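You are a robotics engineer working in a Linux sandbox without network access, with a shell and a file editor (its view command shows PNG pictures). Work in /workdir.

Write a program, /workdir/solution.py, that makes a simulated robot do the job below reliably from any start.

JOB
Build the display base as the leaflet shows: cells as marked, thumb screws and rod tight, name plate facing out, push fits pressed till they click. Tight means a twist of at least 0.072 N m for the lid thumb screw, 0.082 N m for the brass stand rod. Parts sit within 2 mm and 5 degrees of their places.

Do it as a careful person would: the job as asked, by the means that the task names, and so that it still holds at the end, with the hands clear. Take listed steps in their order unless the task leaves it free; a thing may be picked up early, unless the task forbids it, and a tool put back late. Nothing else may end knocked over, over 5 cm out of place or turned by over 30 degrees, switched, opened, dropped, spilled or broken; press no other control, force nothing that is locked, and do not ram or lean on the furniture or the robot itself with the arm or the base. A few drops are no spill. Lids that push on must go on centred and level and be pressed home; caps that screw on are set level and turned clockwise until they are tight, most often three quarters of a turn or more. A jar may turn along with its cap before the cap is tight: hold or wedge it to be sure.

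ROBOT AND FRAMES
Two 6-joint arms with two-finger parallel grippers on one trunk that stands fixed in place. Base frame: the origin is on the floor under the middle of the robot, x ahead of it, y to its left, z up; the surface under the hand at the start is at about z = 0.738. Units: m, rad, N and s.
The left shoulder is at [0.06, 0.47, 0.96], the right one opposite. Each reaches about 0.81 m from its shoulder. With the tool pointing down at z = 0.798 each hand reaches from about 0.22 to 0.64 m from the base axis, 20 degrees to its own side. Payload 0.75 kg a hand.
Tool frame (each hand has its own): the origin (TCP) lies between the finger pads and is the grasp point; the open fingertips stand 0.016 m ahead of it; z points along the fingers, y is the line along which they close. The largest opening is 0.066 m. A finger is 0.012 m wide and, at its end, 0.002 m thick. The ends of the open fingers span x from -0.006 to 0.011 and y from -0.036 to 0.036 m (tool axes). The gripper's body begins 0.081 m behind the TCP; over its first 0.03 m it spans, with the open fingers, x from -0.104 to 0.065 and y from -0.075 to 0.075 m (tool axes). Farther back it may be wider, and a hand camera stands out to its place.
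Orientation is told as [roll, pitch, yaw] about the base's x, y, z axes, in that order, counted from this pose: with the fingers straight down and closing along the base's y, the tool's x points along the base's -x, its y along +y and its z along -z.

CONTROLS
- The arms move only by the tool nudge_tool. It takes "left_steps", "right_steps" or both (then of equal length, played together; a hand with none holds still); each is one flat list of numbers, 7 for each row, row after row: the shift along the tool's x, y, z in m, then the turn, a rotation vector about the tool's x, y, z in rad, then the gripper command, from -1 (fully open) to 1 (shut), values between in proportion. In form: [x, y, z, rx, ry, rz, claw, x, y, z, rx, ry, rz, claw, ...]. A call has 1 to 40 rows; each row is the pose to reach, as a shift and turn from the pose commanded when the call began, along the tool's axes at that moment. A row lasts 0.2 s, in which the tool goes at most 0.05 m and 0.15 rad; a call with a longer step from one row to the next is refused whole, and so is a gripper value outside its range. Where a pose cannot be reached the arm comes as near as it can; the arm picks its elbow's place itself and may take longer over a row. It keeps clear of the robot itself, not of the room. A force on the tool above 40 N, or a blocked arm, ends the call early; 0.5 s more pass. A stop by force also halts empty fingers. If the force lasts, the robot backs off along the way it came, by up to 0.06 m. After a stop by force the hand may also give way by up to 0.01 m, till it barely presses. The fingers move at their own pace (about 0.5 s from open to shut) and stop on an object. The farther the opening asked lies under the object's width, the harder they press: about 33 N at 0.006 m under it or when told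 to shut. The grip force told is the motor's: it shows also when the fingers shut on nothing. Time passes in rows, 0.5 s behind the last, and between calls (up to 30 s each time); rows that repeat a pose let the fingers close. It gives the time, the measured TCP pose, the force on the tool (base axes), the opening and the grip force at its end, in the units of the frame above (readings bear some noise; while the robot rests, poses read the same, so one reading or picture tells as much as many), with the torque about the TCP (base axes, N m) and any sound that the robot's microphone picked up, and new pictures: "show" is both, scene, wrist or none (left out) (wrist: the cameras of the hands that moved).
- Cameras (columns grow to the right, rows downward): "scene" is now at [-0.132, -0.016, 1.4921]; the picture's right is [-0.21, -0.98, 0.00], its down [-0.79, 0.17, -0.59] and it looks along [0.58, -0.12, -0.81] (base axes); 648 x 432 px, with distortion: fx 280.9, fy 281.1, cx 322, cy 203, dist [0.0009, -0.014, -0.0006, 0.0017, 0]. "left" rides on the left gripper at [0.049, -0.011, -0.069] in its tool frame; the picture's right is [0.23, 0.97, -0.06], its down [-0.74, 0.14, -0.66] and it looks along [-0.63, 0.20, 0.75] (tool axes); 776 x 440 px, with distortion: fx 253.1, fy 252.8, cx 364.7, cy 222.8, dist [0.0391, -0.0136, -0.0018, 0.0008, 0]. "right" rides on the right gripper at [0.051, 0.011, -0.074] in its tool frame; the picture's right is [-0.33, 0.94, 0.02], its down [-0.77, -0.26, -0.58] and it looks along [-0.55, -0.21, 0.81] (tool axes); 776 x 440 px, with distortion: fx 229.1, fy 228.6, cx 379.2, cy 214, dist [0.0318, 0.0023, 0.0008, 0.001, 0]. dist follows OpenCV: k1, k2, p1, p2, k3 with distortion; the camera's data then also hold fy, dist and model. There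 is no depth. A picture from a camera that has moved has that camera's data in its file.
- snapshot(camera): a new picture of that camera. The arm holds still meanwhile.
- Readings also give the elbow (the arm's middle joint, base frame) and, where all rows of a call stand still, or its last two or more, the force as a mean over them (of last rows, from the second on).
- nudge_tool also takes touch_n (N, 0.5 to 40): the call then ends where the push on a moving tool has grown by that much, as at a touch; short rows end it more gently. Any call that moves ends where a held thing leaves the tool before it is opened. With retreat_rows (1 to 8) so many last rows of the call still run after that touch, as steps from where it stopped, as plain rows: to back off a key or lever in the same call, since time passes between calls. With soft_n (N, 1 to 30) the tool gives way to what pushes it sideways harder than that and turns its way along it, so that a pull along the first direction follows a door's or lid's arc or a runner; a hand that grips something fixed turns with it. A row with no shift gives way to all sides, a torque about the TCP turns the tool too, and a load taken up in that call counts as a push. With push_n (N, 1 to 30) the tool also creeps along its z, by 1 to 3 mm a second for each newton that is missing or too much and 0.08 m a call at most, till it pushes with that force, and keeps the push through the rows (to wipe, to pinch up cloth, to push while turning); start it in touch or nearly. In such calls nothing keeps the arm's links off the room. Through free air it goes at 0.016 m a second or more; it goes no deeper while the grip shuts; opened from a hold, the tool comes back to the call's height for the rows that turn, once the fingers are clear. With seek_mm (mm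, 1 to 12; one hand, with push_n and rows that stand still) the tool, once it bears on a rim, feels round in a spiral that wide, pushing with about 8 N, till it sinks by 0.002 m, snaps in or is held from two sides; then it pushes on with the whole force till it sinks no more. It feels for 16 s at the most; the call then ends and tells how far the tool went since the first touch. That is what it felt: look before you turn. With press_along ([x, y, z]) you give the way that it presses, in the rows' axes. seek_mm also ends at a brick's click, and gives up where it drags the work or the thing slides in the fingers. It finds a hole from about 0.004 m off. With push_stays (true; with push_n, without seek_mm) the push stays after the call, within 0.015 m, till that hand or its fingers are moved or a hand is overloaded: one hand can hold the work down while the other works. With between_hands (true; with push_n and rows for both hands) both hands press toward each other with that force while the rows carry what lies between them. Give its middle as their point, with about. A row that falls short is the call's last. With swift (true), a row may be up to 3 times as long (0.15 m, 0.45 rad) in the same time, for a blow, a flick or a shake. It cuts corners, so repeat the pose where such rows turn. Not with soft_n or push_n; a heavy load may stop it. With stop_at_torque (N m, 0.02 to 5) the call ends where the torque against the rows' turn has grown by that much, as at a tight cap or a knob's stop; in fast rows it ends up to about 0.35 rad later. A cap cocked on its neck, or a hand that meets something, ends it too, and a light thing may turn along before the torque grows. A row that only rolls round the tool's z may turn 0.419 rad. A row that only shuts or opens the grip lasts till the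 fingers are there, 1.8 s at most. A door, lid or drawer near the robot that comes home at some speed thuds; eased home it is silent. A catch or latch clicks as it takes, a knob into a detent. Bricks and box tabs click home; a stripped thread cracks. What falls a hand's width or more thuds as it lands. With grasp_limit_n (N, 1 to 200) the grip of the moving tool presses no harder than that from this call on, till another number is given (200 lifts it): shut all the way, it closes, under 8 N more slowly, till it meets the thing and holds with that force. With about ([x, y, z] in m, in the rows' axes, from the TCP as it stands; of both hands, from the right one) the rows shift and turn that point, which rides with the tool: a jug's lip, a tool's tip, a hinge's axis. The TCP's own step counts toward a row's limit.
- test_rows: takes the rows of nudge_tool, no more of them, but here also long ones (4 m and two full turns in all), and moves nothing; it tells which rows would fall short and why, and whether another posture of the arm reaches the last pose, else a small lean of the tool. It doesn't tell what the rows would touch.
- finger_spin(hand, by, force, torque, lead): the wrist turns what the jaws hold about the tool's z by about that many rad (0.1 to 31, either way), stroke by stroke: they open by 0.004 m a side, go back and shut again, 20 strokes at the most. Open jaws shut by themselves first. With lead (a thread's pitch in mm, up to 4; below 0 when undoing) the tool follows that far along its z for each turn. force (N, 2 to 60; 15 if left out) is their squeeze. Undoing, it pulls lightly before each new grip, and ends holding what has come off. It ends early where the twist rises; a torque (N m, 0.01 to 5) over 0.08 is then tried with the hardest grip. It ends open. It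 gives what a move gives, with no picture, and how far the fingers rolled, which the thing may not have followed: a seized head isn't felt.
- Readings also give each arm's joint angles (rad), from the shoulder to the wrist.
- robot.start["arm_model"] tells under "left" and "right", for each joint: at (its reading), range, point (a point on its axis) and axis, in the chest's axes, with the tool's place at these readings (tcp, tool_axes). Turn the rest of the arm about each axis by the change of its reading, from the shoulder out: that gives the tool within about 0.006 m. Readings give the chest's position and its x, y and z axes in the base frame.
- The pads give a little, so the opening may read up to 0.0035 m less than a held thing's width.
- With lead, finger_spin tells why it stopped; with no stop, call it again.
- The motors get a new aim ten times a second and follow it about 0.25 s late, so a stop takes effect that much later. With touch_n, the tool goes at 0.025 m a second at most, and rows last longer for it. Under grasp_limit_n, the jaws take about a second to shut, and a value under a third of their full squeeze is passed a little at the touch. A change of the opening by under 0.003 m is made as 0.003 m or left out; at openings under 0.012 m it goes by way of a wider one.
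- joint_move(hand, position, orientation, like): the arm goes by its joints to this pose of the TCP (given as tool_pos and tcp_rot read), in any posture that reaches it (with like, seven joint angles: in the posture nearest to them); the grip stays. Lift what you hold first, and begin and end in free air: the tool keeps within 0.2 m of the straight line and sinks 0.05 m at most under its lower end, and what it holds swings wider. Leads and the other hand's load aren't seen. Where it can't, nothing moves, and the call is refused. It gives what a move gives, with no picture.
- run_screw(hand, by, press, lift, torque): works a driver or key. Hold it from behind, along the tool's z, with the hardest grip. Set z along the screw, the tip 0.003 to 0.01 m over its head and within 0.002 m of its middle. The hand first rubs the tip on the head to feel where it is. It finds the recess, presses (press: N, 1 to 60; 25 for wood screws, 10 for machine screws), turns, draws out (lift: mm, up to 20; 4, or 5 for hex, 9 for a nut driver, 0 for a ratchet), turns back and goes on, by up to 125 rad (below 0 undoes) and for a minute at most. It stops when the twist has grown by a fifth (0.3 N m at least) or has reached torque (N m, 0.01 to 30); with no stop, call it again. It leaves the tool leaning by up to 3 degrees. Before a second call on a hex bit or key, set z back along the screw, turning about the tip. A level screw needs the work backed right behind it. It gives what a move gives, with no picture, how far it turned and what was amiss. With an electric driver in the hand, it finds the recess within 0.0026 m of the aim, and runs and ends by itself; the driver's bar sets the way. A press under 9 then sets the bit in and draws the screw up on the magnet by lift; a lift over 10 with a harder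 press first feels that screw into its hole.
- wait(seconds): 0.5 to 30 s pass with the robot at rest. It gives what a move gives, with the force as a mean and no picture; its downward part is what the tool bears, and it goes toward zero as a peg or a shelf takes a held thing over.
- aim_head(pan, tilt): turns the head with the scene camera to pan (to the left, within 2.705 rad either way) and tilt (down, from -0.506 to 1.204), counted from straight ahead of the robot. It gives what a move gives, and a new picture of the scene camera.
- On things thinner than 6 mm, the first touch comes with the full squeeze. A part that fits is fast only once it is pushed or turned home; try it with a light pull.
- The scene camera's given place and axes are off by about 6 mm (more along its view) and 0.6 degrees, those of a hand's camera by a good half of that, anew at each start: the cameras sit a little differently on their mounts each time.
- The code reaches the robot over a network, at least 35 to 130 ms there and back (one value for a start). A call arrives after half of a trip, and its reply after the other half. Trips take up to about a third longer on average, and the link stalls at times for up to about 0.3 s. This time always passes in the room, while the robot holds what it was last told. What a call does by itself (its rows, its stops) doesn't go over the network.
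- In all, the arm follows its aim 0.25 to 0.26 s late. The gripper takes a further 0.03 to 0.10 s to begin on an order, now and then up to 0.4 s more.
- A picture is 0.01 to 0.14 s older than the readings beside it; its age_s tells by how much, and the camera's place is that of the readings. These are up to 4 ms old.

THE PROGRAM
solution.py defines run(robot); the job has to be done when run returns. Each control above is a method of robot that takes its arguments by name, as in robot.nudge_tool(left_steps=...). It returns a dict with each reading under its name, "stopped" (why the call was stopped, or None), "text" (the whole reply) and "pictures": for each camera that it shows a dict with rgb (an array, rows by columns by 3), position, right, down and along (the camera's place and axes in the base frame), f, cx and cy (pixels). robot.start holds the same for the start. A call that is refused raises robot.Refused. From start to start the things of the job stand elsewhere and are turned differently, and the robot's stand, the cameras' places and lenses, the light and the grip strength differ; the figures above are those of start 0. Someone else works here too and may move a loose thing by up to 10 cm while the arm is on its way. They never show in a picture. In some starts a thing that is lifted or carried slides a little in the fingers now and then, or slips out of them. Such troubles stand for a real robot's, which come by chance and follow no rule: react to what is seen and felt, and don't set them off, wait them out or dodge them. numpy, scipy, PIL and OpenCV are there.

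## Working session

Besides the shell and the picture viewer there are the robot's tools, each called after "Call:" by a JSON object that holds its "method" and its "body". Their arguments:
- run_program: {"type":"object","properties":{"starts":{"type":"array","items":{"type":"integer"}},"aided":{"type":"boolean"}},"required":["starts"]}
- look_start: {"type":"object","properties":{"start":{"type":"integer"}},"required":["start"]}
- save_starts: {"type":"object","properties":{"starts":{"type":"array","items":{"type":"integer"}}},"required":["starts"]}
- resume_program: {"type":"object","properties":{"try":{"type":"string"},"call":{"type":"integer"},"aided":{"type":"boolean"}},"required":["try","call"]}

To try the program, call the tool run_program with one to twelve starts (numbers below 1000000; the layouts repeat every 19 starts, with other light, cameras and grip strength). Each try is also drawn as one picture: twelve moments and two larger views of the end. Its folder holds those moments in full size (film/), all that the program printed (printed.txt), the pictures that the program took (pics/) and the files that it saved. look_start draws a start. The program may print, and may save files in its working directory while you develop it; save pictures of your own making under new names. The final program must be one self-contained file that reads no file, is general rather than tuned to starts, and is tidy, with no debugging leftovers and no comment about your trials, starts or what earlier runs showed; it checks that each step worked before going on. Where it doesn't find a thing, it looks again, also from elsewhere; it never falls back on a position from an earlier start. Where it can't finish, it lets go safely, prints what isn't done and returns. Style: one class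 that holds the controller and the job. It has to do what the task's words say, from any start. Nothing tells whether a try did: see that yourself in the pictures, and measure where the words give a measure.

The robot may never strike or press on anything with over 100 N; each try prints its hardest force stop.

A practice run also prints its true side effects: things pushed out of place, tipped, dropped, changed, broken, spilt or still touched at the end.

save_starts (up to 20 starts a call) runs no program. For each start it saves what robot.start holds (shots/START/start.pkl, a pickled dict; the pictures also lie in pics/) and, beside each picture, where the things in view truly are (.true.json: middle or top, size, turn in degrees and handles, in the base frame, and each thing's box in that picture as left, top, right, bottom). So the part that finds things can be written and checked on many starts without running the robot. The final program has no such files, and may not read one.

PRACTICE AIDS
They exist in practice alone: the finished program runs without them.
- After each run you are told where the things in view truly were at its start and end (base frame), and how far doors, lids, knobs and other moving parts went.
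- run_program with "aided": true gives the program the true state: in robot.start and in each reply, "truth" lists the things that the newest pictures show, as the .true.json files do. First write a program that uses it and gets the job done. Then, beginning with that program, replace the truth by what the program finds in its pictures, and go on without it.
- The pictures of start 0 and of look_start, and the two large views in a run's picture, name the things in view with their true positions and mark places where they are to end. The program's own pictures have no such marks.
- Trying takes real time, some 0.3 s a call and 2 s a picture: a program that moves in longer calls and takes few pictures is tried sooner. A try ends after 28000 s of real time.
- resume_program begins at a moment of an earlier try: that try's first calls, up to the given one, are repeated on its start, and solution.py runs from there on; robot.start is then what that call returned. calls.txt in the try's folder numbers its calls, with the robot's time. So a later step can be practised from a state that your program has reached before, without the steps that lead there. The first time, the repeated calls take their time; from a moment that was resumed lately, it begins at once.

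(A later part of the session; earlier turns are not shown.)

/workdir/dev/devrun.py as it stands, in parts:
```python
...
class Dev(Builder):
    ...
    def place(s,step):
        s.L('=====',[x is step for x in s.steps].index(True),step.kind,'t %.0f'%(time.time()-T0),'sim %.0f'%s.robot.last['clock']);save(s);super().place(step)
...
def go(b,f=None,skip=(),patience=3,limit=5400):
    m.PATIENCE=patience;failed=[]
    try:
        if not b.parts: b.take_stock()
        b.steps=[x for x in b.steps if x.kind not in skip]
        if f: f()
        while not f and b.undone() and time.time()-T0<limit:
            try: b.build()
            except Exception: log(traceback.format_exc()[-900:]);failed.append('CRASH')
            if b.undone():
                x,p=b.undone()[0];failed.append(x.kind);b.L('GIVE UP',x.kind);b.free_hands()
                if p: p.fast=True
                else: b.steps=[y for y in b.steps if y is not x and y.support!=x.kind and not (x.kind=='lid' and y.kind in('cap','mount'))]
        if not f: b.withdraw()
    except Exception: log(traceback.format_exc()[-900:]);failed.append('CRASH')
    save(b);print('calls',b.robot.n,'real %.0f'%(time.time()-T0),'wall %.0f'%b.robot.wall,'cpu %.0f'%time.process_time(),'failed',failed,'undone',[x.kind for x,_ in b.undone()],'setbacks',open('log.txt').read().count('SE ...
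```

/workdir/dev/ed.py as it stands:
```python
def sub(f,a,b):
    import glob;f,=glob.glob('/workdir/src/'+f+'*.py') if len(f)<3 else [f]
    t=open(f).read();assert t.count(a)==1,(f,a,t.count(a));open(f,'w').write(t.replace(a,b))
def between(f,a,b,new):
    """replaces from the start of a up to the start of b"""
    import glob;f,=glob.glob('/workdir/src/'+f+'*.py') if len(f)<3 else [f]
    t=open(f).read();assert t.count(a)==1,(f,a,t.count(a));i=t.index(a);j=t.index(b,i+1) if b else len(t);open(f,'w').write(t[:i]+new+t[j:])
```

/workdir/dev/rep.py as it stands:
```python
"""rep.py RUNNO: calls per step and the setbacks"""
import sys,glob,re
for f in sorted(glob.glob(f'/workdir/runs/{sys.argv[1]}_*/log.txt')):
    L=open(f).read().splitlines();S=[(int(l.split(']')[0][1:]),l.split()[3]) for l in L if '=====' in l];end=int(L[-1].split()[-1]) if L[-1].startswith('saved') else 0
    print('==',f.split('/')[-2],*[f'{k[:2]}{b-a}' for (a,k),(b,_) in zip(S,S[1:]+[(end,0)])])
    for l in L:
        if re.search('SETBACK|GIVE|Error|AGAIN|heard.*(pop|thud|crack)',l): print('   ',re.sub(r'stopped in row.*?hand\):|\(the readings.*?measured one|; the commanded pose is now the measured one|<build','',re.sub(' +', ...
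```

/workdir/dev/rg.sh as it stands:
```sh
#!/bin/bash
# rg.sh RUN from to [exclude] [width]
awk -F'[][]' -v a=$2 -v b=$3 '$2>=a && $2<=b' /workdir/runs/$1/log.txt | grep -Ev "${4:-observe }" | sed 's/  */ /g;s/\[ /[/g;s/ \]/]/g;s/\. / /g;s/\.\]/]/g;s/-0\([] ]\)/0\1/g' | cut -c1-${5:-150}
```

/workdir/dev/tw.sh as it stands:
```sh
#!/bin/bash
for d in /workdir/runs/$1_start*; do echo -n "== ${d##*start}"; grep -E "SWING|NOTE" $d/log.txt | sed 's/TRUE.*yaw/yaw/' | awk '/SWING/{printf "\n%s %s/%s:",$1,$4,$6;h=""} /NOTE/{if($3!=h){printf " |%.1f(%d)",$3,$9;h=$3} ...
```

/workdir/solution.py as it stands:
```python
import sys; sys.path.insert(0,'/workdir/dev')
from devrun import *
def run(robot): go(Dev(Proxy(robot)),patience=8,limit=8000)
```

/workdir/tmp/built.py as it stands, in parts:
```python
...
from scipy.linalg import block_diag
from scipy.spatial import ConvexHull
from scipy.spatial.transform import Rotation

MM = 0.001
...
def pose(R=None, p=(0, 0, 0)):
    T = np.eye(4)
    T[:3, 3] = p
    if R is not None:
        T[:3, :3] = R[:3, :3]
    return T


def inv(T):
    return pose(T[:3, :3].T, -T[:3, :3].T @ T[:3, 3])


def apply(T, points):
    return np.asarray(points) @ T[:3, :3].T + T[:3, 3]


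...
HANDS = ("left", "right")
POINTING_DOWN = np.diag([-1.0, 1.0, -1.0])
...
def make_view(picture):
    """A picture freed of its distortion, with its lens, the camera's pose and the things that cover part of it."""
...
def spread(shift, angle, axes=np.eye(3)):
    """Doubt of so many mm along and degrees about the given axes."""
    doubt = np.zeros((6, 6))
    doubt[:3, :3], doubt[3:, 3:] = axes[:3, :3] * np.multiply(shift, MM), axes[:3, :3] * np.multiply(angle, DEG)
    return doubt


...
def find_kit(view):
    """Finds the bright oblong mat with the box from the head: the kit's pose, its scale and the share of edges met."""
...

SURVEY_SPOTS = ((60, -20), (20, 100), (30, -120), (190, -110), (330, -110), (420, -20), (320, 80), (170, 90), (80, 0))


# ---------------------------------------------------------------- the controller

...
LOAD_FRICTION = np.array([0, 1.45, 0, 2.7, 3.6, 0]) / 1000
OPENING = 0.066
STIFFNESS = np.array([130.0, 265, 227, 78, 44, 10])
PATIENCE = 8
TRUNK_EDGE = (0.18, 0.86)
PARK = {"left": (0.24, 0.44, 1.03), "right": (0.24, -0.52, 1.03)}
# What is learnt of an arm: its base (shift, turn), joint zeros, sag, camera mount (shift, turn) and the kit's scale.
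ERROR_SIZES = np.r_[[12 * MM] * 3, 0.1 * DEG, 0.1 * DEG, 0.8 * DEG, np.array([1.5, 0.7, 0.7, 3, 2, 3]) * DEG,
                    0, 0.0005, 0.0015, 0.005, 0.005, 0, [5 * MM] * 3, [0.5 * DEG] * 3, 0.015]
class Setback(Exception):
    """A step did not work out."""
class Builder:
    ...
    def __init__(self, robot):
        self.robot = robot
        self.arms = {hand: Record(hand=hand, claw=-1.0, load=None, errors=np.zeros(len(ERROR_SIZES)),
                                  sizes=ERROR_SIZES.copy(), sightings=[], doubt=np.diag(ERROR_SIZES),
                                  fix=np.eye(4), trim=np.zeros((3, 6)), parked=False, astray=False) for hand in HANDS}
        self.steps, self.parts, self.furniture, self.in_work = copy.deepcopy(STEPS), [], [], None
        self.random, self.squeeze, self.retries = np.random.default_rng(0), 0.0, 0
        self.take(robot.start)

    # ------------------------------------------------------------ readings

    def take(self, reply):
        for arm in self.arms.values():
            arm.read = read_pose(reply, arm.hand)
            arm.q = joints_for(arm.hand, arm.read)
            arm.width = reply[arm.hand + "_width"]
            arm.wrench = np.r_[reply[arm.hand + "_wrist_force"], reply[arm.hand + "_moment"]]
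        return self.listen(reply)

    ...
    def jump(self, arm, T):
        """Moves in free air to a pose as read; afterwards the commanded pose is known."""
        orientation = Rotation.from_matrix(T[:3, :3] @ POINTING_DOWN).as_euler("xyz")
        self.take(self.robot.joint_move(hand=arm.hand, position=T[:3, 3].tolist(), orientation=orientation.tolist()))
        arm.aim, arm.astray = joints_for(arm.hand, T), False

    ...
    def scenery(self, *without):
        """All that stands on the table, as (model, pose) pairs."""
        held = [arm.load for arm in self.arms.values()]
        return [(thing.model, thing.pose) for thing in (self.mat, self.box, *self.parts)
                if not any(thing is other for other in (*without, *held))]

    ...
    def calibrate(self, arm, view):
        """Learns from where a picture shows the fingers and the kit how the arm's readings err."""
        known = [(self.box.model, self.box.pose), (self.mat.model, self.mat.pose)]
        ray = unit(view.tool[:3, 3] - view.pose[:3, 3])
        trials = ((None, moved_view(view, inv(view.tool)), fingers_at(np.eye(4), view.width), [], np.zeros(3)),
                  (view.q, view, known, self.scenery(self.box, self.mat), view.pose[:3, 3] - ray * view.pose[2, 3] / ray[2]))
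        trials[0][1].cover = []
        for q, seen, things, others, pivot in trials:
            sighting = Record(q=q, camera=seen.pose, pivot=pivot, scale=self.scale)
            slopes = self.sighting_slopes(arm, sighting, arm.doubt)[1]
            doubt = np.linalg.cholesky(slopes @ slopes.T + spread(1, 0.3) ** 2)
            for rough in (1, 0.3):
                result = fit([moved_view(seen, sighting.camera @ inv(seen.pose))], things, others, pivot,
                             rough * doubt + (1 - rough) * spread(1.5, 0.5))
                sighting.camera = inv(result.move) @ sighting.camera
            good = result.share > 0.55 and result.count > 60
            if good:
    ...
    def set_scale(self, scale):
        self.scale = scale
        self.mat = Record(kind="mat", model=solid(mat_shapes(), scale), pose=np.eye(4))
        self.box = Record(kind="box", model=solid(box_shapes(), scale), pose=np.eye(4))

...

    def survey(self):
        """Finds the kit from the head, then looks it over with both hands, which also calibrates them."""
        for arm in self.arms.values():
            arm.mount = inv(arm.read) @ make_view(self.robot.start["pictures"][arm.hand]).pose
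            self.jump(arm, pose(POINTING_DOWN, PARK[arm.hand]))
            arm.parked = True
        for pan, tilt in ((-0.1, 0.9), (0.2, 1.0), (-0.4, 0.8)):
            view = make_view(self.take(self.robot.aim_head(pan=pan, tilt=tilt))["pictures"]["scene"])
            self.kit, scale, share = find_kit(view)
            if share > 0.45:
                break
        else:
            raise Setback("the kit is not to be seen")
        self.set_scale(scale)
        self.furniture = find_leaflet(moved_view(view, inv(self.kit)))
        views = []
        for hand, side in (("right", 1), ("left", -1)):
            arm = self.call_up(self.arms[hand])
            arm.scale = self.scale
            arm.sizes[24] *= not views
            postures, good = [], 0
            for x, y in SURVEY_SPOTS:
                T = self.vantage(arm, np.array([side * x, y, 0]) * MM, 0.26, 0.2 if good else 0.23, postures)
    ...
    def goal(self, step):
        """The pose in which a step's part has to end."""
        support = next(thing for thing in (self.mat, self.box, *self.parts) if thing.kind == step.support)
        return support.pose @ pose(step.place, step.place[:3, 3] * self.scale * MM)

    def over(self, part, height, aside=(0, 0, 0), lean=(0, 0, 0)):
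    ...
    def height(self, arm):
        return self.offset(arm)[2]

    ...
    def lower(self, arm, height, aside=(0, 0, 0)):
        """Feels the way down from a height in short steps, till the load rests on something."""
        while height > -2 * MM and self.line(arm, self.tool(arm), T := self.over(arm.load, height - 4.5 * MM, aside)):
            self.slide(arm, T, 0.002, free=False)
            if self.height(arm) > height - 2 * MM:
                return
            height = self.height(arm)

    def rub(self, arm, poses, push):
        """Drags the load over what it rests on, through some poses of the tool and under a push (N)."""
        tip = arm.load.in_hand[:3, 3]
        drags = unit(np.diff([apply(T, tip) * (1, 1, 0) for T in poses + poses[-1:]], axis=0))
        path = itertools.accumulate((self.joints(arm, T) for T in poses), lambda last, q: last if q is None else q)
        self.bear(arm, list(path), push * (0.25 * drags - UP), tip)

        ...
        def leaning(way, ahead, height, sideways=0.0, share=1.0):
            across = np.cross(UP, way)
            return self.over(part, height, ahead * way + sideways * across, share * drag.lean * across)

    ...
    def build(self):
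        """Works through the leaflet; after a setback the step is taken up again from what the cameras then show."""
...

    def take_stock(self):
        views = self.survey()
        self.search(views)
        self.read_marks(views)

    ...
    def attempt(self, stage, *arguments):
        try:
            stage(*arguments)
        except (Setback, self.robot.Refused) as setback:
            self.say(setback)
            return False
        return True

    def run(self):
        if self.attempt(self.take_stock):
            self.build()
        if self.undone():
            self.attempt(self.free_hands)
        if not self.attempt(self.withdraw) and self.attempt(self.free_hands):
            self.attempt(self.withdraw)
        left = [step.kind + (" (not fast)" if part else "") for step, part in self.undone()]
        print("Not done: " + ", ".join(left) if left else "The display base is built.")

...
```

```bash
cd /workdir && export OMP_NUM_THREADS=1 OPENBLAS_NUM_THREADS=1 && python dev/rep.py 048 2>&1 | tail -60; bash dev/tw.sh 048 | awk '{n=length($0); if (n>110) print $1,$2,"...",substr($0,n-95); else print}'
```

```text
== 048_start123 ce22 ce23 ce34 bo25 fl21 li49 sc30 sc127 la46 la39 ca44 pl42 ro125 mo44
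== 048_start124 ce37 ce43 ce43 ce25 bo45 fl44 li28 sc29 sc142 la36 la38 ca41 pl31 ro101 mo41
    [150] the right arm can't reach that far slide<settle<insert<place
== 048_start126 ce22 ce41 ce57 bo44 fl30 li71 sc26 sc185 la39 la56 ca27 pl37 ro126 mo49
== 048_start127 ce41 ce36 ce24 bo26 fl27 li46 sc26 sc150 la36 la21 ca28 pl35 ro131 mo30
    [66] the left arm was  the held thing left the tool halted<send<follow<lift<release<insert<place
== 048_start128 ce22 ce40 ce23 bo44 fl46 li38 sc27 sc180 la36 la38 ca40 pl74 ro14 ro28 ro113 mo45
    [653] no rod is found that a hand can take fetch<place
    [677] the left arm can't reach that far slide<put_down<fetch<place
== 048_start130 ce23 ce42 ce41 bo42 fl48 li32 sc26 sc214 la23 la21 ca44 pl41 ro109 mo46
== 048_start131 ce21 ce24 ce57 bo43 fl26 li43 sc48 sc165 la41 la42 ca41 pl37 pl34 ro117 mo47
    [615] the right arm was  the held thing left the tool halted<send<bear<rub<drag_in<push_in<insert<place
== 048_start132 ce39 ce25 ce43 bo45 fl44 li40 sc34 sc48 sc168 la39 la38 ca42 pl38 ro113 mo45
    [297] the fingers missed the screw pick<fetch<place
== 123
[268] 340/0: |3.6(-130) 4 7 6 |3.0(-101) 3 1 2 |2.3(-73) -1 2 0 |1.4(-45) 2 15 |0.9(-176) 17 |0.8(-178) 19
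[316] 340/0: ...  0 7 4 |2.9(-156) -2 8 8 |2.1(-128) 3 8 4 |1.5(-100) 4 14 |1.1(132) 10 |1.0(130) 14 |1.0(129) 12
[592] 340/0: ... 114) 6 5 3 |4.2(-87) 6 3 3 |3.6(-58) 6 7 1 |2.8(-29) 8 |2.2(-112) 5 15 |1.5(129) 14 |1.1(128) 13
== 124
[380] 335/0: ... (-119) 8 |2.6(162) 3 6 8 |1.9(-164) 6 6 4 |1.3(-131) 2 18 |0.9(137) 14 |0.8(135) 11 |1.1(134) 12
[436] 340/0: |3.7(169) 3 5 5 |3.2(-163) 4 4 2 |2.9(-136) 1 3 3 |2.4(-107) 7 20 |1.9(106) 22
[652] 340/0: ... 3 |4.0(-8) 1 5 6 |3.2(20) 7 3 3 |2.3(49) 3 7 4 |1.6(77) 3 13 |0.9(28) 14 |0.5(28) 13 |0.3(27) 13
== 126
[376] 340/0: |3.5(105) 2 2 8 |3.1(134) 4 5 3 |2.2(162) 3 7 3 |1.8(-167) 3 5 16 |1.1(-40) 15 |1.1(-42) 20
[423] 140/-22: ... (169) 11 |2.5(35) -2 |1.9(-96) 0 |1.6(132) 1 |1.3(0) 3 |1.0(-108) 20 |0.9(-113) 16 |0.8(-116) 11
[713] 340/0: ... ) 4 5 3 |4.0(87) 3 5 1 |3.3(116) 1 4 3 |2.5(144) 3 3 12 |1.8(-32) 6 13 |1.2(-33) 13 |0.8(-33) 15
== 127
[309] 335/0: ... 0 1 3 |3.0(149) 3 0 1 |2.6(-178) 5 4 1 |1.6(-144) 6 7 0 |0.9(-74) 7 18 |0.9(-80) 13 |0.7(-82) 15
[359] 335/0: ... 177) 4 0 6 |2.9(-148) 2 2 6 |2.1(-115) 4 0 1 |1.3(-31) 13 |1.3(-33) 14 |1.4(-34) 14 |1.4(-35) 16
[566] 165/-12: ...  10 |0.4(-154) 8 |0.2(-155) 11 |0.2(-155) 8 |0.2(-156) 7 |0.2(-156) 12 |0.2(-157) 8 |0.2(-158) 9
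== 128
[327] 335/0: ... 56) 2 4 7 |2.7(-123) 6 0 6 |2.4(-89) 4 1 5 |1.8(-55) 9 |1.4(-133) 0 3 15 |0.9(-3) 18 |0.8(-5) 15
[378] 150/-22: ... 4(117) 3 |2.2(-27) 7 |1.6(-168) 4 |1.4(51) 3 |0.9(-94) 4 |0.8(-178) 16 |0.6(178) 14 |0.7(174) 23
[739] 340/0: ... 39) 2 4 4 |4.8(-11) 5 5 3 |4.3(18) 6 5 7 |3.7(47) 6 3 4 |3.1(75) 6 4 3 |0.6(146) 20 |0.5(145) 24
== 130
[339] 335/0: ... .2(-92) 4 6 5 |3.7(-58) 1 5 9 |3.0(-25) -1 5 3 |2.2(8) 4 4 10 |1.4(43) 8 |0.8(21) 17 |0.8(20) 18
[400] 130/-30: ... (-48) 2 |2.4(-171) -2 |2.2(67) 1 |1.7(-55) 0 |1.6(-178) 3 |1.6(163) 23 |1.2(160) 14 |1.2(157) 16
[666] 340/0: ...  1 4 4 |3.5(-41) 0 2 2 |1.5(-13) 3 3 0 |1.1(21) 9 |0.6(19) 9 |0.4(19) 12 |0.2(19) 11 |0.1(19) 10
== 131
[341] 340/0: ... 9) 4 3 3 |3.4(-140) 3 3 0 |2.6(-112) 2 2 0 |1.7(-24) 13 |1.9(-27) 10 |1.9(-28) 8 15 |1.5(-32) 18
[402] 340/0: ... 65) 5 5 6 |3.7(93) 4 3 4 |3.3(123) 0 3 2 |2.5(-154) 12 |2.3(-156) 16 |2.3(-157) 16 |2.2(-158) 15
[689] 335/0: ... 3(-101) 0 3 5 |2.1(-69) 2 5 5 |1.8(-34) 3 11 |1.4(-79) 10 |1.2(-79) 14 |0.7(-79) 12 |0.7(-80) 13
== 132
[380] 340/0: ... ) 3 5 8 |3.6(164) 5 3 2 |2.8(-168) 8 6 3 |2.2(-139) 6 5 5 |1.9(-80) 14 |1.7(-82) 19 |1.6(-83) 19
[434] 150/-22: ... 60) 7 |2.5(-81) 3 |2.0(136) 6 |1.7(-8) 3 |1.6(-102) 13 |1.2(-104) 10 |1.2(-107) 13 |1.6(-109) 14
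[708] 335/0: ... (23) 5 3 3 |4.9(58) 4 6 3 |4.0(91) 1 1 5 |3.5(129) 2 5 14 |2.7(-76) 11 |2.2(-76) 12 |1.9(-77) 11
```

```bash
cd /workdir && bash dev/rg.sh 048_start127 59 84 'calib\|observe' | cut -c1-170 | head -50; echo; bash dev/rg.sh 048_start128 638 700 'calib\|observe\|follow' | cut -c1-170 | head -40; echo; bash dev/rg.sh 048_start131 600 650 'calib\|observe\|follow' | cut -c1-170 | head -60
```

```text
[59] follow l 3 to [-47.4 -26.8 33.6] miss [0.3 0.3 4.2 0.3 -0.3 -0.4] F [-3.1 3.6 5.9]
[59] >> lowered [0.3 0.3 4.2 0.3 -0.3 -0.4] w 12.3 F [-3.1 3.6 5.9] 
[60] >> press_home 6 [0.2 0.4 2.6 0.3 -0.3 -0.4] w 12.3 F [0.1 -0.2 8.3] 
[61] >> press_home 7 [0.3 0.4 1.6 -0.1 0 -0.3] w 12.3 F [-6 7.5 13.9] 
[62] >> press_home 9 [0.5 0.5 1.4 0.1 -0.1 -0.3] w 12.3 F [-7.4 9.2 17.4] 
[63] >> press 1 [0.4 0.4 1.6 0.1 0 -0.3] w 12.3 F [0.1 -0.3 0.6] 
[64] observe mat 0.93 15 [0 0 0] [0 0 0]
[64] observe box 0.87 847 [0.3 0.4 0.1] [0.1 0 -0.1]
[64] held cell 0.66 244 [0.3 0.2 -2.1 0 -8.7 0.3] crop 6
[64] held cell 0.61 153 [2.1 -0.1 -3.2 0 -8.9 -0.3] crop 7
[64] ENTERED True [-0.3 0.4 3.8 0.1 -8.8 -0.8] TRUE [-40.5 -26.9 22] yaw -87.0 tilt 15 box [0.452, -0.026] -87.0
[65] grip 18.5 -> 20.1 4.6
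[66] TEXT stopped in row 4 (left hand): the held thing left the tool; the commanded pose is now the measured one
[66] follow l 6 to [-46 -25.5 57.6] miss [-0.2 1.3 -8.5 -0.1 0.1 -0.1] F [-2.5 2.8 -0.8]
[66] SETBACK the left arm was stopped in row 4 (left hand): the held thing left the tool; the commanded pose is now the measured one halted<send<follo
[67] >> press 0 [-49.3 -25.4 41.9] w 18.3 F [-5 7.1 -0.7]
[68] grip 24.3 -> 24.3 0.1
[69] follow l 7 to [-46.9 -24.8 97.5] miss [-0.9 0.6 -0.7 0 0.4 -0.1] F [1.8 -2.4 -3.1]
[71] follow l 16 to [-38.2 -56.6 140.3] miss [-0.5 -0.3 -0.8 -0.1 0.1 0.1] F [3.1 -5.6 -2.3]
[72] observe mat 0.96 194 [-0.4 0 0] [0 0 0]
[72] observe box 0.89 901 [0.4 -0.1 0] [0.1 0 0.1]
[73] follow l 14 to [-57.4 -47.8 130.5] miss [0 -0.4 -0.7 -0.2 0.1 0] F [5.3 -8.2 -0.2]
[74] observe mat 0.97 218 [0.2 0 -0.1] [0.1 0 0]
[74] observe box 0.85 852 [-0.1 0 0] [0 0 0.1]
[74] fit cell 0.91 170 [-0.8 -0.1 1.1 0 -0.4 -0.2] crop 8
[74] SEATED True [-0.8 -0.1 3.3] tilt 0.5 TRUE [-40.5 -26.9 22] yaw -87.0 tilt 15 box [0.452, -0.026] -87.0
[74] POKE cell
[75] follow l 23 to [-36.9 -26.6 66.5] miss [0.5 0.3 0 -0.1 0 0.3] F [-6.9 9.6 0.4]
[76] observe mat 0.89 99 [0 0 0] [0 0 0]
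[76] observe box 0.86 1130 [-0.3 0 0] [-0.3 -0.1 0]
[77] follow l 4 to [-38.1 -26.5 51.4] miss [-0.5 0.3 1 0.2 -0.1 -0.1] F [1.2 -1.4 2.2]
[78] follow l 4 to [-37.3 -26.2 44.6] miss [0.3 0.6 2.2 0 0 -0.1] F [-8 10.6 5.3]
[79] TEXT heard: snap
[79] >> press_home 6 [-40.4 -26.8 24.4] w 4.0 F [-5.4 4.7 7.3]
[80] >> press 1 [-39.5 -26.3 29.3] w 3.6 F [-6.4 8.4 0.4]
[81] follow l 6 to [-35.2 -26 76.2] miss [0.5 0.2 0.8 0.1 -0.3 0.1] F [3 -4.7 -2.7]
[81] ===== 1 cell t 246 sim 188
[81] PICK cell left cost 0.14 True [0 0 -10.6] 4.5 tilt [0, 0] at [-267 -141.1 6.7]
[82] follow l 13 to [-253 -138.5 63.3] miss [-0.2 -0.4 0 0.2 0 0.1] F [1.5 -1.9 -3.1]
[83] observe mat 0.67 283 [-0.5 -0.1 0.1] [-0.2 0 0]
[83] fit cell 0.95 123 [-0.4 0.3 0 0.2 -0.8 -0.1] crop 9
[84] follow l 6 to [-253.6 -137.7 36.5] miss [0 0.7 -0.1 0.2 0.1 0.1] F [1.2 0 3.2]

[638] follow r 3 to [-30.3 -48.8 58.6] miss [-0.7 0.3 4.5 0.2 0.3 0.2] F [-6.6 -8.1 6.6]
[638] >> lowered [-0.9 0.4 -1.1 0.2 0.3 0.2] w 1.6 F [-6.6 -8.1 6.6] 
[639] >> press_home 6 [-0.9 0.3 -1.1 0.1 0.3 0] w 1.6 F [-3.7 -5.4 10.2] 
[640] >> press_home 9 [-0.8 0.4 -1.2 0.1 0.3 0] w 1.6 F [-0.2 -1.1 15.1] 
[641] >> press_home 11 [-0.8 0.4 -1.2 0.2 0.3 0.1] w 1.6 F [-0.4 -1.3 18.9] 
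[642] >> press 1 [-0.7 0.1 -1.1 0.1 0.3 0.1] w 1.6 F [-0.4 -0.9 2.3] 
[643] observe mat 0.97 29 [0 0 0] [0 0 0]
[643] observe box 0.81 428 [0 -0.2 -0.1] [-0.2 0.1 0.1]
[643] held plate 0.95 38 [-0.1 0 0.1 0 -0.6 0.1] crop 116
[643] ENTERED True [-0.7 0.2 -1.2 0.1 0.3 0.2] TRUE [-34.8 -38.7 43] yaw -86.0 tilt 0 box [0.46, -0.105] -86.0
[644] grip 13.0 -> 12.9 0.1
[645] follow r 6 to [-29.5 -50.1 93.9] miss [0.3 -1.3 0.5 -0.2 0 0] F [1.6 1 -3.8]
[646] grip 50.0 -> 49.5 0.0
[647] follow r 17 to [-26.6 -72.3 105.7] miss [1.2 -0.9 0.9 0.1 0.4 0.2] F [1.4 1.7 3.6]
[648] observe mat 0.97 115 [0 -0.3 -0.1] [0.2 0.2 0.1]
[648] observe box 0.76 738 [0.5 0.1 -0.2] [0.5 -0.1 0.2]
[649] follow r 27 to [-15.8 -70.5 99.3] miss [0.9 -0.4 0.8 0 0.2 0] F [5.5 6.7 -1.3]
[650] observe mat 0.94 221 [-0.2 0.6 0.1] [-0.2 0.1 -0.3]
[650] observe box 0.84 530 [0.2 -0.3 0] [0.3 -0.3 0.1]
[650] fit plate 0.99 154 [-0.1 -0.2 -1.1 1.1 0.5 0.1] crop 117
[650] SEATED True [-0.2 0 -0.2] tilt 1.3 TRUE [-34.8 -38.7 43] yaw -86.0 tilt 0 box [0.46, -0.105] -86.0
[650] ===== 12 rod t 2041 sim 1380
[650] PICK rod left cost 0.98 True [0 0 47.4] 9.0 tilt [-35, -38] at [-317.7 64.9 1.9]
[651] follow r 23 to [415.4 -236 282.6] miss [1.3 0.2 -0.4 -0.1 0.1 -0.2] F [3.9 -0.4 2]
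[652] follow l 20 to [-317.6 64.8 100.9] miss [-0.1 -1.4 -1.4 -0.2 0 0] F [0.5 -0.1 2.3]
[653] observe mat 0.96 78 [0 0 0] [0 0 0]
[653] fit rod 0.09 169 [14.8 -0.3 -0.3 -1.4 2.8 -1.9] crop 118
[653] MOVED rod [9.5 55.7 -69.2 -85 -16.4 -10.5]
[653] REPLAN
[653] ROUTE rod False cpu 6
[653] SETBACK no rod is found that a hand can take fetch<place<build
[654] >> press 0 [-318.9 70.9 85.6] w 35.9 F [0.2 -0.4 -0.6]
[655] grip 41.9 -> 41.7 0.1
[656] follow l 7 to [-318.4 65.4 140.6] miss [-0.6 0.3 -0.7 -0.1 0.3 0.2] F [1 0.7 -4.4]
[657] follow l 18 to [-545.8 -229.4 282.3] miss [0 0.2 -0.7 0.1 0.1 -0.3] F [4.3 -0.5 0.7]
[658] follow l 17 to [-341.3 88.4 192.6] miss [-0.8 0.1 0.2 0 -0.1 0.1] F [-8.6 2.7 -0.5]
[659] observe mat 0.78 203 [0.3 -1.2 -0.1] [-0.3 0.1 0]
[660] follow l 16 to [-276.1 78.9 192.6] miss [-0.8 -0.8 -0.9 -0.3 0.2 -0.1] F [6 -3.2 -0.8]
[661] observe mat 0.92 282 [-0.3 1.4 0.1] [0.2 0 0]
[663] follow l 44 to [-260.7 98.7 191.4] miss [0.4 0.1 -0.3 0 -0.2 0] F [-7.1 6.1 -0.8]

[600] grip 0.0 -> 1.9 29.3
[601] follow r 7 to [242.6 -113.6 71.5] miss [-0.2 0.6 -0.3 0.3 0.1 -0.2] F [1.1 0.5 -4.6]
[602] held plate 0.86 84 [1.2 0.7 6.1 0.8 2.5 0] crop 113
[603] follow r 33 to [-35.7 -43.1 102.5] miss [0.1 0.4 -1.2 0 -0.2 0.2] F [1.8 0.4 2.8]
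[604] observe mat 0.95 39 [0 0 0] [0 0 0]
[604] observe box 0.91 426 [1.6 0.2 -0.1] [-0.2 0.1 -0.1]
[604] held plate 0.92 84 [-0.1 -0.2 2.8 0 0.7 -0.3] crop 114
[605] follow r 5 to [-34.5 -42.9 82.5] miss [-0.8 0.4 0 -0.1 -0.2 0.1] F [1 1.1 1.2]
[606] observe mat 0.95 39 [0 0 0] [0 0 0]
[606] observe box 0.91 410 [-0.1 0.1 0.1] [-0.3 0 0.1]
[606] held plate 0.89 85 [-0.1 -0.1 -0.2 0.1 0.2 0.2] crop 115
[607] follow r 2 to [-33.2 -43.3 78.4] miss [0.4 0.1 -0.8 -0.1 0.1 -0.1] F [6.3 5.3 -1.7]
[607] >> above [0.4 0 9.9 -0.1 0.1 -0.1] w 1.9 F [6.3 5.3 -1.7] 
[608] follow r 4 to [-33.4 -43.7 72.3] miss [0.2 -0.4 0.6 -0.1 -0.2 -0.3] F [-1.5 -1.9 2.2]
[609] follow r 3 to [-33 -42.3 71.5] miss [0.6 1 3.7 0.1 -0.1 -0.2] F [-0.3 -1.1 5.2]
[609] >> lowered [0.7 1.1 2.9 0.1 -0.1 -0.2] w 1.9 F [-0.3 -1.1 5.2] 
[610] observe mat 0.97 35 [0 0 0] [0 0 0]
[610] observe box 0.78 398 [0.1 0.1 0.1] [-0.1 0 0]
[610] held plate 0.87 55 [-0.6 0.2 0.1 -0.7 -1.8 -0.5] crop 116
[611] follow r 4 to [-32.7 -43.1 78.5] miss [0.4 0.2 -2.7 -0.2 -0.2 0.1] F [4.3 4.5 -3.1]
[612] follow r 2 to [-33.7 -43.5 79.7] miss [-0.6 -0.2 -1.4 -0.2 -0.1 0.1] F [4.4 3.8 -3.5]
[613] follow r 1 to [-32.4 -44.1 79.3] miss [0.9 -0.8 -0.4 -0.3 -0.3 -0.2] F [-0.4 -0.7 -2.4]
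[614] follow r 3 to [-33.7 -43.4 78] miss [-0.6 0 0.8 0 0.1 -0.2] F [3.3 3.3 0.6]
[615] TEXT stopped in row 16 (right hand): the held thing left the tool; the commanded pose is now the measured one
[615] >> rub 2 [2.9 -2.8 7.8 0 3.7 0.3] w 0.0 F [0.1 -0.2 0.3] 
[615] SETBACK the right arm was stopped in row 16 (right hand): the held thing left the tool; the commanded pose is now the measured one halted<send<b
[615] ENTERED False [2.9 -2.8 7.8 0 3.7 0.3] TRUE [-36.5 -39 44] yaw -85.0 tilt 7 box [0.457, -0.13] -85.0
[616] >> press 0 [2.8 -2.8 7.8 0 3.7 0.2] w 0.0 F [1.1 0.4 -0.9] 
[617] grip 6.0 -> 6.1 0.0
[618] follow r 7 to [-27.2 -48.2 112.4] miss [0 -0.7 -2 -0.5 -0.1 -0.1] F [0.6 1.4 -3.7]
[620] follow r 13 to [-29.5 -52.6 148.6] miss [-1.7 1 3.8 0.6 0.4 -0.1] F [5.3 7.6 -1.4]
[621] observe mat 0.90 230 [0.6 0.7 0.1] [0.4 0 0]
[621] observe box 0.72 592 [-1.1 -0.7 -0.5] [0.3 0.3 -0.1]
[622] follow r 29 to [-5.4 -27.8 141.1] miss [-0.2 1.6 0.7 0.2 -0.1 -0.1] F [-7.9 -5.5 -1.2]
[623] observe mat 0.97 69 [0 0 0] [0 0 0]
[623] observe box 0.88 732 [0.5 -0.3 0.3] [-0.7 0 0]
[624] follow r 18 to [-18.8 -70.2 156] miss [0.4 -0.3 -1.2 0.1 -0.2 0.2] F [5.6 4.7 -1.1]
[625] observe mat 0.93 269 [-0.1 -0.2 -0.1] [0.3 -0.1 0]
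[625] observe box 0.68 672 [0 -0.1 0] [-0.3 0.1 -0.1]
[625] SEARCH 3 [('plate', -31, -47, 45)]
[625] ===== 11 plate t 2054 sim 1288
[626] follow r 22 to [-22.8 -82.9 105.8] miss [0.2 0.1 0.1 -0.1 0 0.1] F [0.8 1.7 1.7]
[627] observe mat 0.96 210 [0 -0.1 0.1] [0.5 -0.2 0.1]
[627] observe box 0.77 639 [-0.4 0 0.1] [-0.1 0.1 -0.1]
[627] fit plate 1.00 84 [-0.3 -0.2 0 0.5 0 -0.4] crop 117
[627] LETTERS 1.0 0.010 0.109
[628] follow r 26 to [-19 -29 111.3] miss [1.1 0.7 0.4 0.1 -0.1 0.2] F [0.5 0.1 2.3]
[629] observe mat 0.92 250 [0.1 0.8 -0.1] [0.1 0 0]
[629] observe box 0.83 422 [0.2 0.1 -0.2] [-0.2 -0.1 -0.1]
[629] fit plate 0.95 87 [0 0.1 0 0.1 0.1 0.7] crop 118
[629] LETTERS -1.0 0.009 0.005
[629] PLATE text faces [0 -1 0] up [0 0 1]
[629] PICK plate right cost 0.03 True [0 0 17.5] 6.5 tilt [0, 0] at [-30.8 -45.6 34.6]
[630] follow r 36 to [-34.3 -46.7 106.6] miss [0.5 -0.5 -0.2 -0.2 0 0] F [5.7 7 -2.7]
[631] observe mat 0.91 213 [0.9 -0.6 0.1] [0.1 0 0.1]
[631] observe box 0.87 465 [-0.7 0 0.2] [-0.8 0.1 0.1]
[631] fit plate 0.95 84 [0.2 -0.1 0 0.3 -0.4 -0.6] crop 119
[632] follow r 6 to [-33.8 -46.6 79.2] miss [-0.1 0.4 -0.5 0.1 -0.2 0] F [-0.1 -0.5 2.2]
[633] follow r 5 to [-33.6 -46.9 62.1] miss [0.1 0.1 0.4 -0.1 -0.2 0.1] F [0.3 0.9 3.1]
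[634] fit plate 0.82 197 [-0.1 -0.1 -0.1 0.2 -0.6 0] crop 120
```

```bash
cd /workdir && cp solution.py tmp/launcher.py && cp -r src tmp/src_048 && cat src/*.py > solution.py && cat > tmp/lint.py <<'E'
import ast,re,sys,collections
t=open('/workdir/solution.py').read();tree=ast.parse(t)
words=collections.Counter(re.findall(r'[A-Za-z_]\w*',t))
for n in ast.walk(tree):
    if isinstance(n,(ast.FunctionDef,ast.ClassDef)) and words[n.name]<2: print('unused def',n.name)
    if isinstance(n,ast.alias) and words[(n.asname or n.name)]<2: print('unused import',n.name)
for n in tree.body:
    if isinstance(n,ast.Assign):
        for x in ast.walk(n.targets[0]):
            if isinstance(x,ast.Name) and words[x.id]<2: print('unused const',x.id)
for f in ast.walk(tree):
    if isinstance(f,ast.FunctionDef):
        loads={x.id for x in ast.walk(f) if isinstance(x,ast.Name) and isinstance(x.ctx,ast.Load)}
        for x in ast.walk(f):
            if isinstance(x,ast.Name) and isinstance(x.ctx,ast.Store) and x.id not in loads and x.id!='_': print('unused local',f.name,x.id)
        for a in f.args.args:
            if a.arg not in loads and a.arg!='self': print('unused arg',f.name,a.arg)
attrs=collections.Counter(x.attr for x in ast.walk(tree) if isinstance(x,ast.Attribute) and isinstance(x.ctx,ast.Load))
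for x in ast.walk(tree):
    if isinstance(x,ast.Attribute) and isinstance(x.ctx,ast.Store) and not attrs[x.attr]: print('attr never read',x.attr)
    if isinstance(x,ast.Call) and getattr(x.func,'id','')=='Record':
        for k in x.keywords:
            if k.arg and not attrs[k.arg]: print('field never read',k.arg)
print('longest line',max(map(len,t.splitlines())),'lines',len(t.splitlines()),'over 130:',sum(len(l)>130 for l in t.splitlines()))
print(re.findall(r'.*(?:open\(|pickle|imwrite|truth|TODO|start \d|trial run).*',t))
E
python tmp/lint.py
```

```text
unused import ConvexHull
unused def __init__
attr never read used
longest line 139 lines 2215 over 130: 7
[]
```

```bash
cd /workdir && awk 'length>128 {print FILENAME": "FNR": "$0}' src/*.py; grep -n "used" src/*.py; grep -n "#" src/*.py | grep -v -- "-----" | cut -c1-170
```

```text
src/c_models.py: 155: FITS = {kind: Record(rim=rim * MM, started=started * MM, inside=inside * MM, force=force) for kind, rim, started, inside, force in (
src/c_models.py: 180: STANDS = {"rod": Record(support="mat", place=pose(p=(*ROD_STAND, 2.4))), "plate": Record(support="mat", place=pose(p=(*PLATE_STAND, 0.3)))}
src/e_find.py: 151:         guesses = np.r_[guesses[best], guesses[random.choice(best, 300)] + random.normal(size=(300, 7)) * np.r_[[jitter] * 6, 0]]
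src/m_motion.py: 48:             gaps = [-1 if part is work else gap_between([(work.model, work.pose)], [(part.model, part.pose)], 1) for part in parts]
src/o_plan.py: 5:         return [Record(R=rx(roll * DEG) @ rz(angle * DEG) @ ry(pitch * DEG) @ POINTING_DOWN, point=np.array(point) * self.scale * MM,
src/o_plan.py: 6:                        width=width * self.scale * MM, depths=np.array(depths) * MM, pitch=pitch, cost=0.1 * rank + 2 * (width > 50))
src/o_plan.py: 40:         return Record(grasps=grasps, margin=(2.5 if final else 4) * MM, play=play, obstacles=self.scenery(part) + self.furniture,
src/o_plan.py: 41:                       tippy=tippy, ways={key: sorted(way, key=lambda option: option[0]) for key, way in ways.items()}, checked={})
src/o_plan.py: 44:         """The cheapest way of a station for one arm and grasp in which the hand has room: (cost, part pose, opening) or None."""
src/o_plan.py: 53:                     berth = min(gap_between(hand_at(shifted(T, rise * UP), opening), station.tippy, 7 * MM) for rise in (0, 0.012))
src/p_handle.py: 19:         things, middle, doubt, finds = self.scenery(part), apply(part.pose, part.model.middle), spread((4, 4, 0.7), (2, 2, 8)), []
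src/q_seat.py: 90:             self.rub(arm, [leaning(way, first + k * (last - first), height, 1.5 * MM * math.sin(4 * math.pi * k), 1 - k * righting)
src/n_look.py:49:                trust = 1 / (1 + miss @ miss / 20) if hasattr(sighting, "used") else 1.0
src/n_look.py:50:                weight, pull, sighting.used = weight + trust * slopes.T @ slopes, pull + trust * slopes.T @ miss, True
src/s_job.py:118:            except (Setback, self.robot.Refused) as setback:
src/s_job.py:144:        except (Setback, self.robot.Refused) as setback:
src/b_solid.py:3:# Rough colours beside the mat's, and by how much (in log) their brightness and their hue vary.
src/c_models.py:2:# The kit's frame: origin under the box's middle, x to the right, y away from the robot, z up.
src/c_models.py:104:# By which colours a loose part is first noticed, and at which heights they show.
src/c_models.py:109:# Parts whose outline hardly tells which way they lie.
src/c_models.py:111:# In how many turns about its z axis a part looks and fits the same.
src/c_models.py:114:# Where a part is gripped: the point, the closing directions about z (degrees), its width, how far the tips pass it.
src/c_models.py:127:# Further grips, only good for getting a part out of a cramped place; numbers at the end roll the grip about x (degrees).
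src/c_models.py:140:# Where the fingertips press a part home, in the same form.
src/c_models.py:149:# Between which pitches of the hand (degrees) its camera hardly sees where a part's tip is, and how much that weighs.
src/c_models.py:151:# At which heights a threaded part can be turned, its width there and the most turns that it may take.
src/c_models.py:153:# How a part goes in: how far above its place it first touches, below which heights it may be pressed and has found its way,
src/c_models.py:154:# and how hard it is pressed while it is still held (N).
src/c_models.py:159:# How a close fit is dragged in: the height at which its lower edge touches, how far it leans (degrees),
src/c_models.py:160:# from where to where it is dragged, and in which of its own directions that can be done.
src/c_models.py:167:# The leaflet's steps: the part, what it goes on and its place there.
src/c_models.py:179:# The places on the mat that keep a tippy part upright.
src/c_models.py:181:# The turns that lay a part on the faces on which it may be found, the usual one first, and on which it can be put down.
src/m_motion.py:11:# What is learnt of an arm: its base (shift, turn), joint zeros, sag, camera mount (shift, turn) and the kit's scale.
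```

```bash
cd /workdir && export OMP_NUM_THREADS=1 OPENBLAS_NUM_THREADS=1 && cat > tmp/e3.py <<'E'
from ed import *
sub('a','from scipy.spatial import ConvexHull\n','')
sub('c','''FITS = {kind: Record(rim=rim * MM, started=started * MM, inside=inside * MM, force=force) for kind, rim, started, inside, force in (
''','''FITS = {kind: Record(rim=rim * MM, started=started * MM, inside=inside * MM, force=force)
        for kind, rim, started, inside, force in (
''')
sub('c','''2.4))), "plate": Record(support''','''2.4))),
          "plate": Record(support''')
sub('e','''        guesses = np.r_[guesses[best], guesses[random.choice(best, 300)] + random.normal(size=(300, 7)) * np.r_[[jitter] * 6, 0]]
''','''        variants = guesses[random.choice(best, 300)] + random.normal(size=(300, 7)) * np.r_[[jitter] * 6, 0]
        guesses = np.r_[guesses[best], variants]
''')
sub('e','''

SURVEY_SPOTS = ((60, -20), (20, 100), (30, -120), (190, -110), (330, -110), (420, -20), (320, 80), (170, 90), (80, 0))
''','')
sub('m','''# What is learnt''','''# Where the head looks for the kit (pan, tilt), and which spots of its half of the mat a hand looks at (mm).
GAZES = ((-0.1, 0.9), (0.2, 1.0), (-0.4, 0.8))
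SURVEY_SPOTS = ((60, -20), (20, 100), (30, -120), (190, -110), (330, -110), (420, -20), (320, 80), (170, 90), (80, 0))
# What is learnt''')
sub('m','''DROOP = ''','''# For each joint: how far it sags (rad per N m), sticks (rad, and rad per N m of load) and resists (N m per rad).
DROOP = ''')
sub('m','''OPENING = 0.066
STIFFNESS = np.array([130.0, 265, 227, 78, 44, 10])
PATIENCE = 8
TRUNK_EDGE''','''STIFFNESS = np.array([130.0, 265, 227, 78, 44, 10])
OPENING = 0.066
# How often one step of the leaflet is taken up again.
PATIENCE = 8
# The front top edge of the robot's trunk (x, z), and where the hands wait, in the base frame.
TRUNK_EDGE''')
sub('m','''[(part.model, part.pose)], 1) for part in parts]''','''[(part.model, part.pose)], 1)
                    for part in parts]''')
sub('m','''        self.arms = {hand: Record(hand=hand, claw=-1.0, load=None, errors=np.zeros(len(ERROR_SIZES)),
                                  sizes=ERROR_SIZES.copy(), sightings=[], doubt=np.diag(ERROR_SIZES),
                                  fix=np.eye(4), trim=np.zeros((3, 6)), parked=False, astray=False) for hand in HANDS}
''','''        self.arms = {hand: Record(hand=hand, claw=-1.0, load=None, fix=np.eye(4), trim=np.zeros((3, 6)),
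                                  parked=True, astray=False) for hand in HANDS}
''')
sub('m','''        self.take(robot.start)
''','''        self.take(robot.start)
        for arm in self.arms.values():
            arm.mount = inv(arm.read) @ make_view(robot.start["pictures"][arm.hand]).pose
''')
between('n','    def survey(self):','        self.set_scale(scale)\n        self.furniture','''    def survey(self, pan, tilt):
        """Finds the kit from the head, then looks it over with both hands, which also calibrates them."""
        for arm in self.arms.values():
            arm.errors, arm.sizes, arm.doubt, arm.sightings = 0 * ERROR_SIZES, ERROR_SIZES.copy(), np.diag(ERROR_SIZES), []
            self.jump(arm, pose(POINTING_DOWN, PARK[arm.hand]))
            arm.parked = True
        view = make_view(self.take(self.robot.aim_head(pan=pan, tilt=tilt))["pictures"]["scene"])
        self.kit, scale, share = find_kit(view)
        if share < 0.45:
            raise Setback("the kit is not to be seen")
''')
sub('n','pivot=pivot, scale=self.scale)','pivot=pivot, scale=self.scale, used=False)')
sub('n','if hasattr(sighting, "used") else','if sighting.used else')
sub('o','''@ POINTING_DOWN, point=np.array(point) * self.scale * MM,
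                       width=width * self.scale * MM, depths=np.array(depths) * MM, pitch=pitch, cost=0.1 * rank + 2 * (width > 50))''','''@ POINTING_DOWN, pitch=pitch,
                       point=np.array(point) * self.scale * MM, width=width * self.scale * MM,
                       depths=np.array(depths) * MM, cost=0.1 * rank + 2 * (width > 50))''')
sub('o','''play=play, obstacles=self.scenery(part) + self.furniture,
                      tippy=tippy, ways={key: sorted(way, key=lambda option: option[0]) for key, way in ways.items()}, checked={})''','''play=play,
                      obstacles=self.scenery(part) + self.furniture, tippy=tippy, checked={},
                      ways={key: sorted(way, key=lambda option: option[0]) for key, way in ways.items()})''')
sub('o','"""The cheapest way of a station for one arm and grasp in which the hand has room: (cost, part pose, opening) or None."""','"""A station\'s cheapest way with room for one arm and grasp: (cost, part pose, opening) or None."""')
sub('o','''station.tippy, 7 * MM) for rise in (0, 0.012))''','''station.tippy, 7 * MM)
                                for rise in (0, 0.012))''')
sub('p','''        things, middle, doubt, finds = self.scenery(part), apply(part.pose, part.model.middle), spread((4, 4, 0.7), (2, 2, 8)), []
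''','''        things, middle = self.scenery(part), apply(part.pose, part.model.middle)
        doubt, finds = spread((4, 4, 0.7), (2, 2, 8)), []
''')
sub('q','''            height = self.height(arm)
            self.rub(arm, [leaning(way, first + k * (last - first), height, 1.5 * MM * math.sin(4 * math.pi * k), 1 - k * righting)
                           for k in ramp], 2)''','''            height, weave = self.height(arm), 1.5 * MM * np.sin(4 * math.pi * ramp)
            self.rub(arm, [leaning(way, first + k * (last - first), height, sideways, 1 - k * righting)
                           for k, sideways in zip(ramp, weave)], 2)''')
sub('q','''        support = next(thing for thing in (self.mat, self.box, *self.parts) if thing.kind == step.support)
        return support.pose @ pose(step.place, step.place[:3, 3] * self.scale * MM)
''','''        for thing in (self.mat, self.box, *self.parts):
            if thing.kind == step.support:
                return thing.pose @ pose(step.place, step.place[:3, 3] * self.scale * MM)
        raise Setback(f"the {step.support} has been lost from sight")
''')
sub('s','''    def take_stock(self):
        views = self.survey()''','''    def take_stock(self, pan, tilt):
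        views = self.survey(pan, tilt)''')
sub('s','''        if self.attempt(self.take_stock):
            self.build()
''','''        if any(self.attempt(self.take_stock, *gaze) for gaze in GAZES):
            self.attempt(self.build)
''')
E
PYTHONPATH=dev python tmp/e3.py && sed -i 's/b.take_stock()/b.take_stock(*GAZES[0])/' dev/devrun.py && cat src/*.py > solution.py && python tmp/lint.py && grep -n -B4 -A22 "the controller$" solution.py && grep -n -A22 "def layout" dev/mock.py
```

```text
unused def __init__
longest line 128 lines 2225 over 130: 0
[]
933-            break
934-    return sorted(chosen, key=lambda find: -find.score)
935-
936-
937:# ---------------------------------------------------------------- the controller
938-
939-# For each joint: how far it sags (rad per N m), sticks (rad, and rad per N m of load) and resists (N m per rad).
940-DROOP = np.array([0, 2.6, 2.3, 12, 5, 0]) / 1000
941-FRICTION = np.array([2.7, 3.4, 7, 2.5, 2.6, 3.6]) / 1000
942-LOAD_FRICTION = np.array([0, 1.45, 0, 2.7, 3.6, 0]) / 1000
943-STIFFNESS = np.array([130.0, 265, 227, 78, 44, 10])
944-OPENING = 0.066
945-# How often one step of the leaflet is taken up again.
946-PATIENCE = 8
947-# The front top edge of the robot's trunk (x, z), and where the hands wait, in the base frame.
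948-TRUNK_EDGE = (0.18, 0.86)
949-PARK = {"left": (0.24, 0.44, 1.03), "right": (0.24, -0.52, 1.03)}
950-# Where the head looks for the kit (pan, tilt), and which spots of its half of the mat a hand looks at (mm).
951-GAZES = ((-0.1, 0.9), (0.2, 1.0), (-0.4, 0.8))
952-SURVEY_SPOTS = ((60, -20), (20, 100), (30, -120), (190, -110), (330, -110), (420, -20), (320, 80), (170, 90), (80, 0))
953-# What is learnt of an arm: its base (shift, turn), joint zeros, sag, camera mount (shift, turn) and the kit's scale.
954-ERROR_SIZES = np.r_[[12 * MM] * 3, 0.1 * DEG, 0.1 * DEG, 0.8 * DEG, np.array([1.5, 0.7, 0.7, 3, 2, 3]) * DEG,
955-                    0, 0.0005, 0.0015, 0.005, 0.005, 0, [5 * MM] * 3, [0.5 * DEG] * 3, 0.015]
956-
957-
958-class Setback(Exception):
959-    """A step did not work out."""
32:def layout(m,st):
33-    b,V=load_run(m,survey_run(st));L=truths(st);K,s=true_kit(m,L);return b,V,true_parts(m,L,s),s
```

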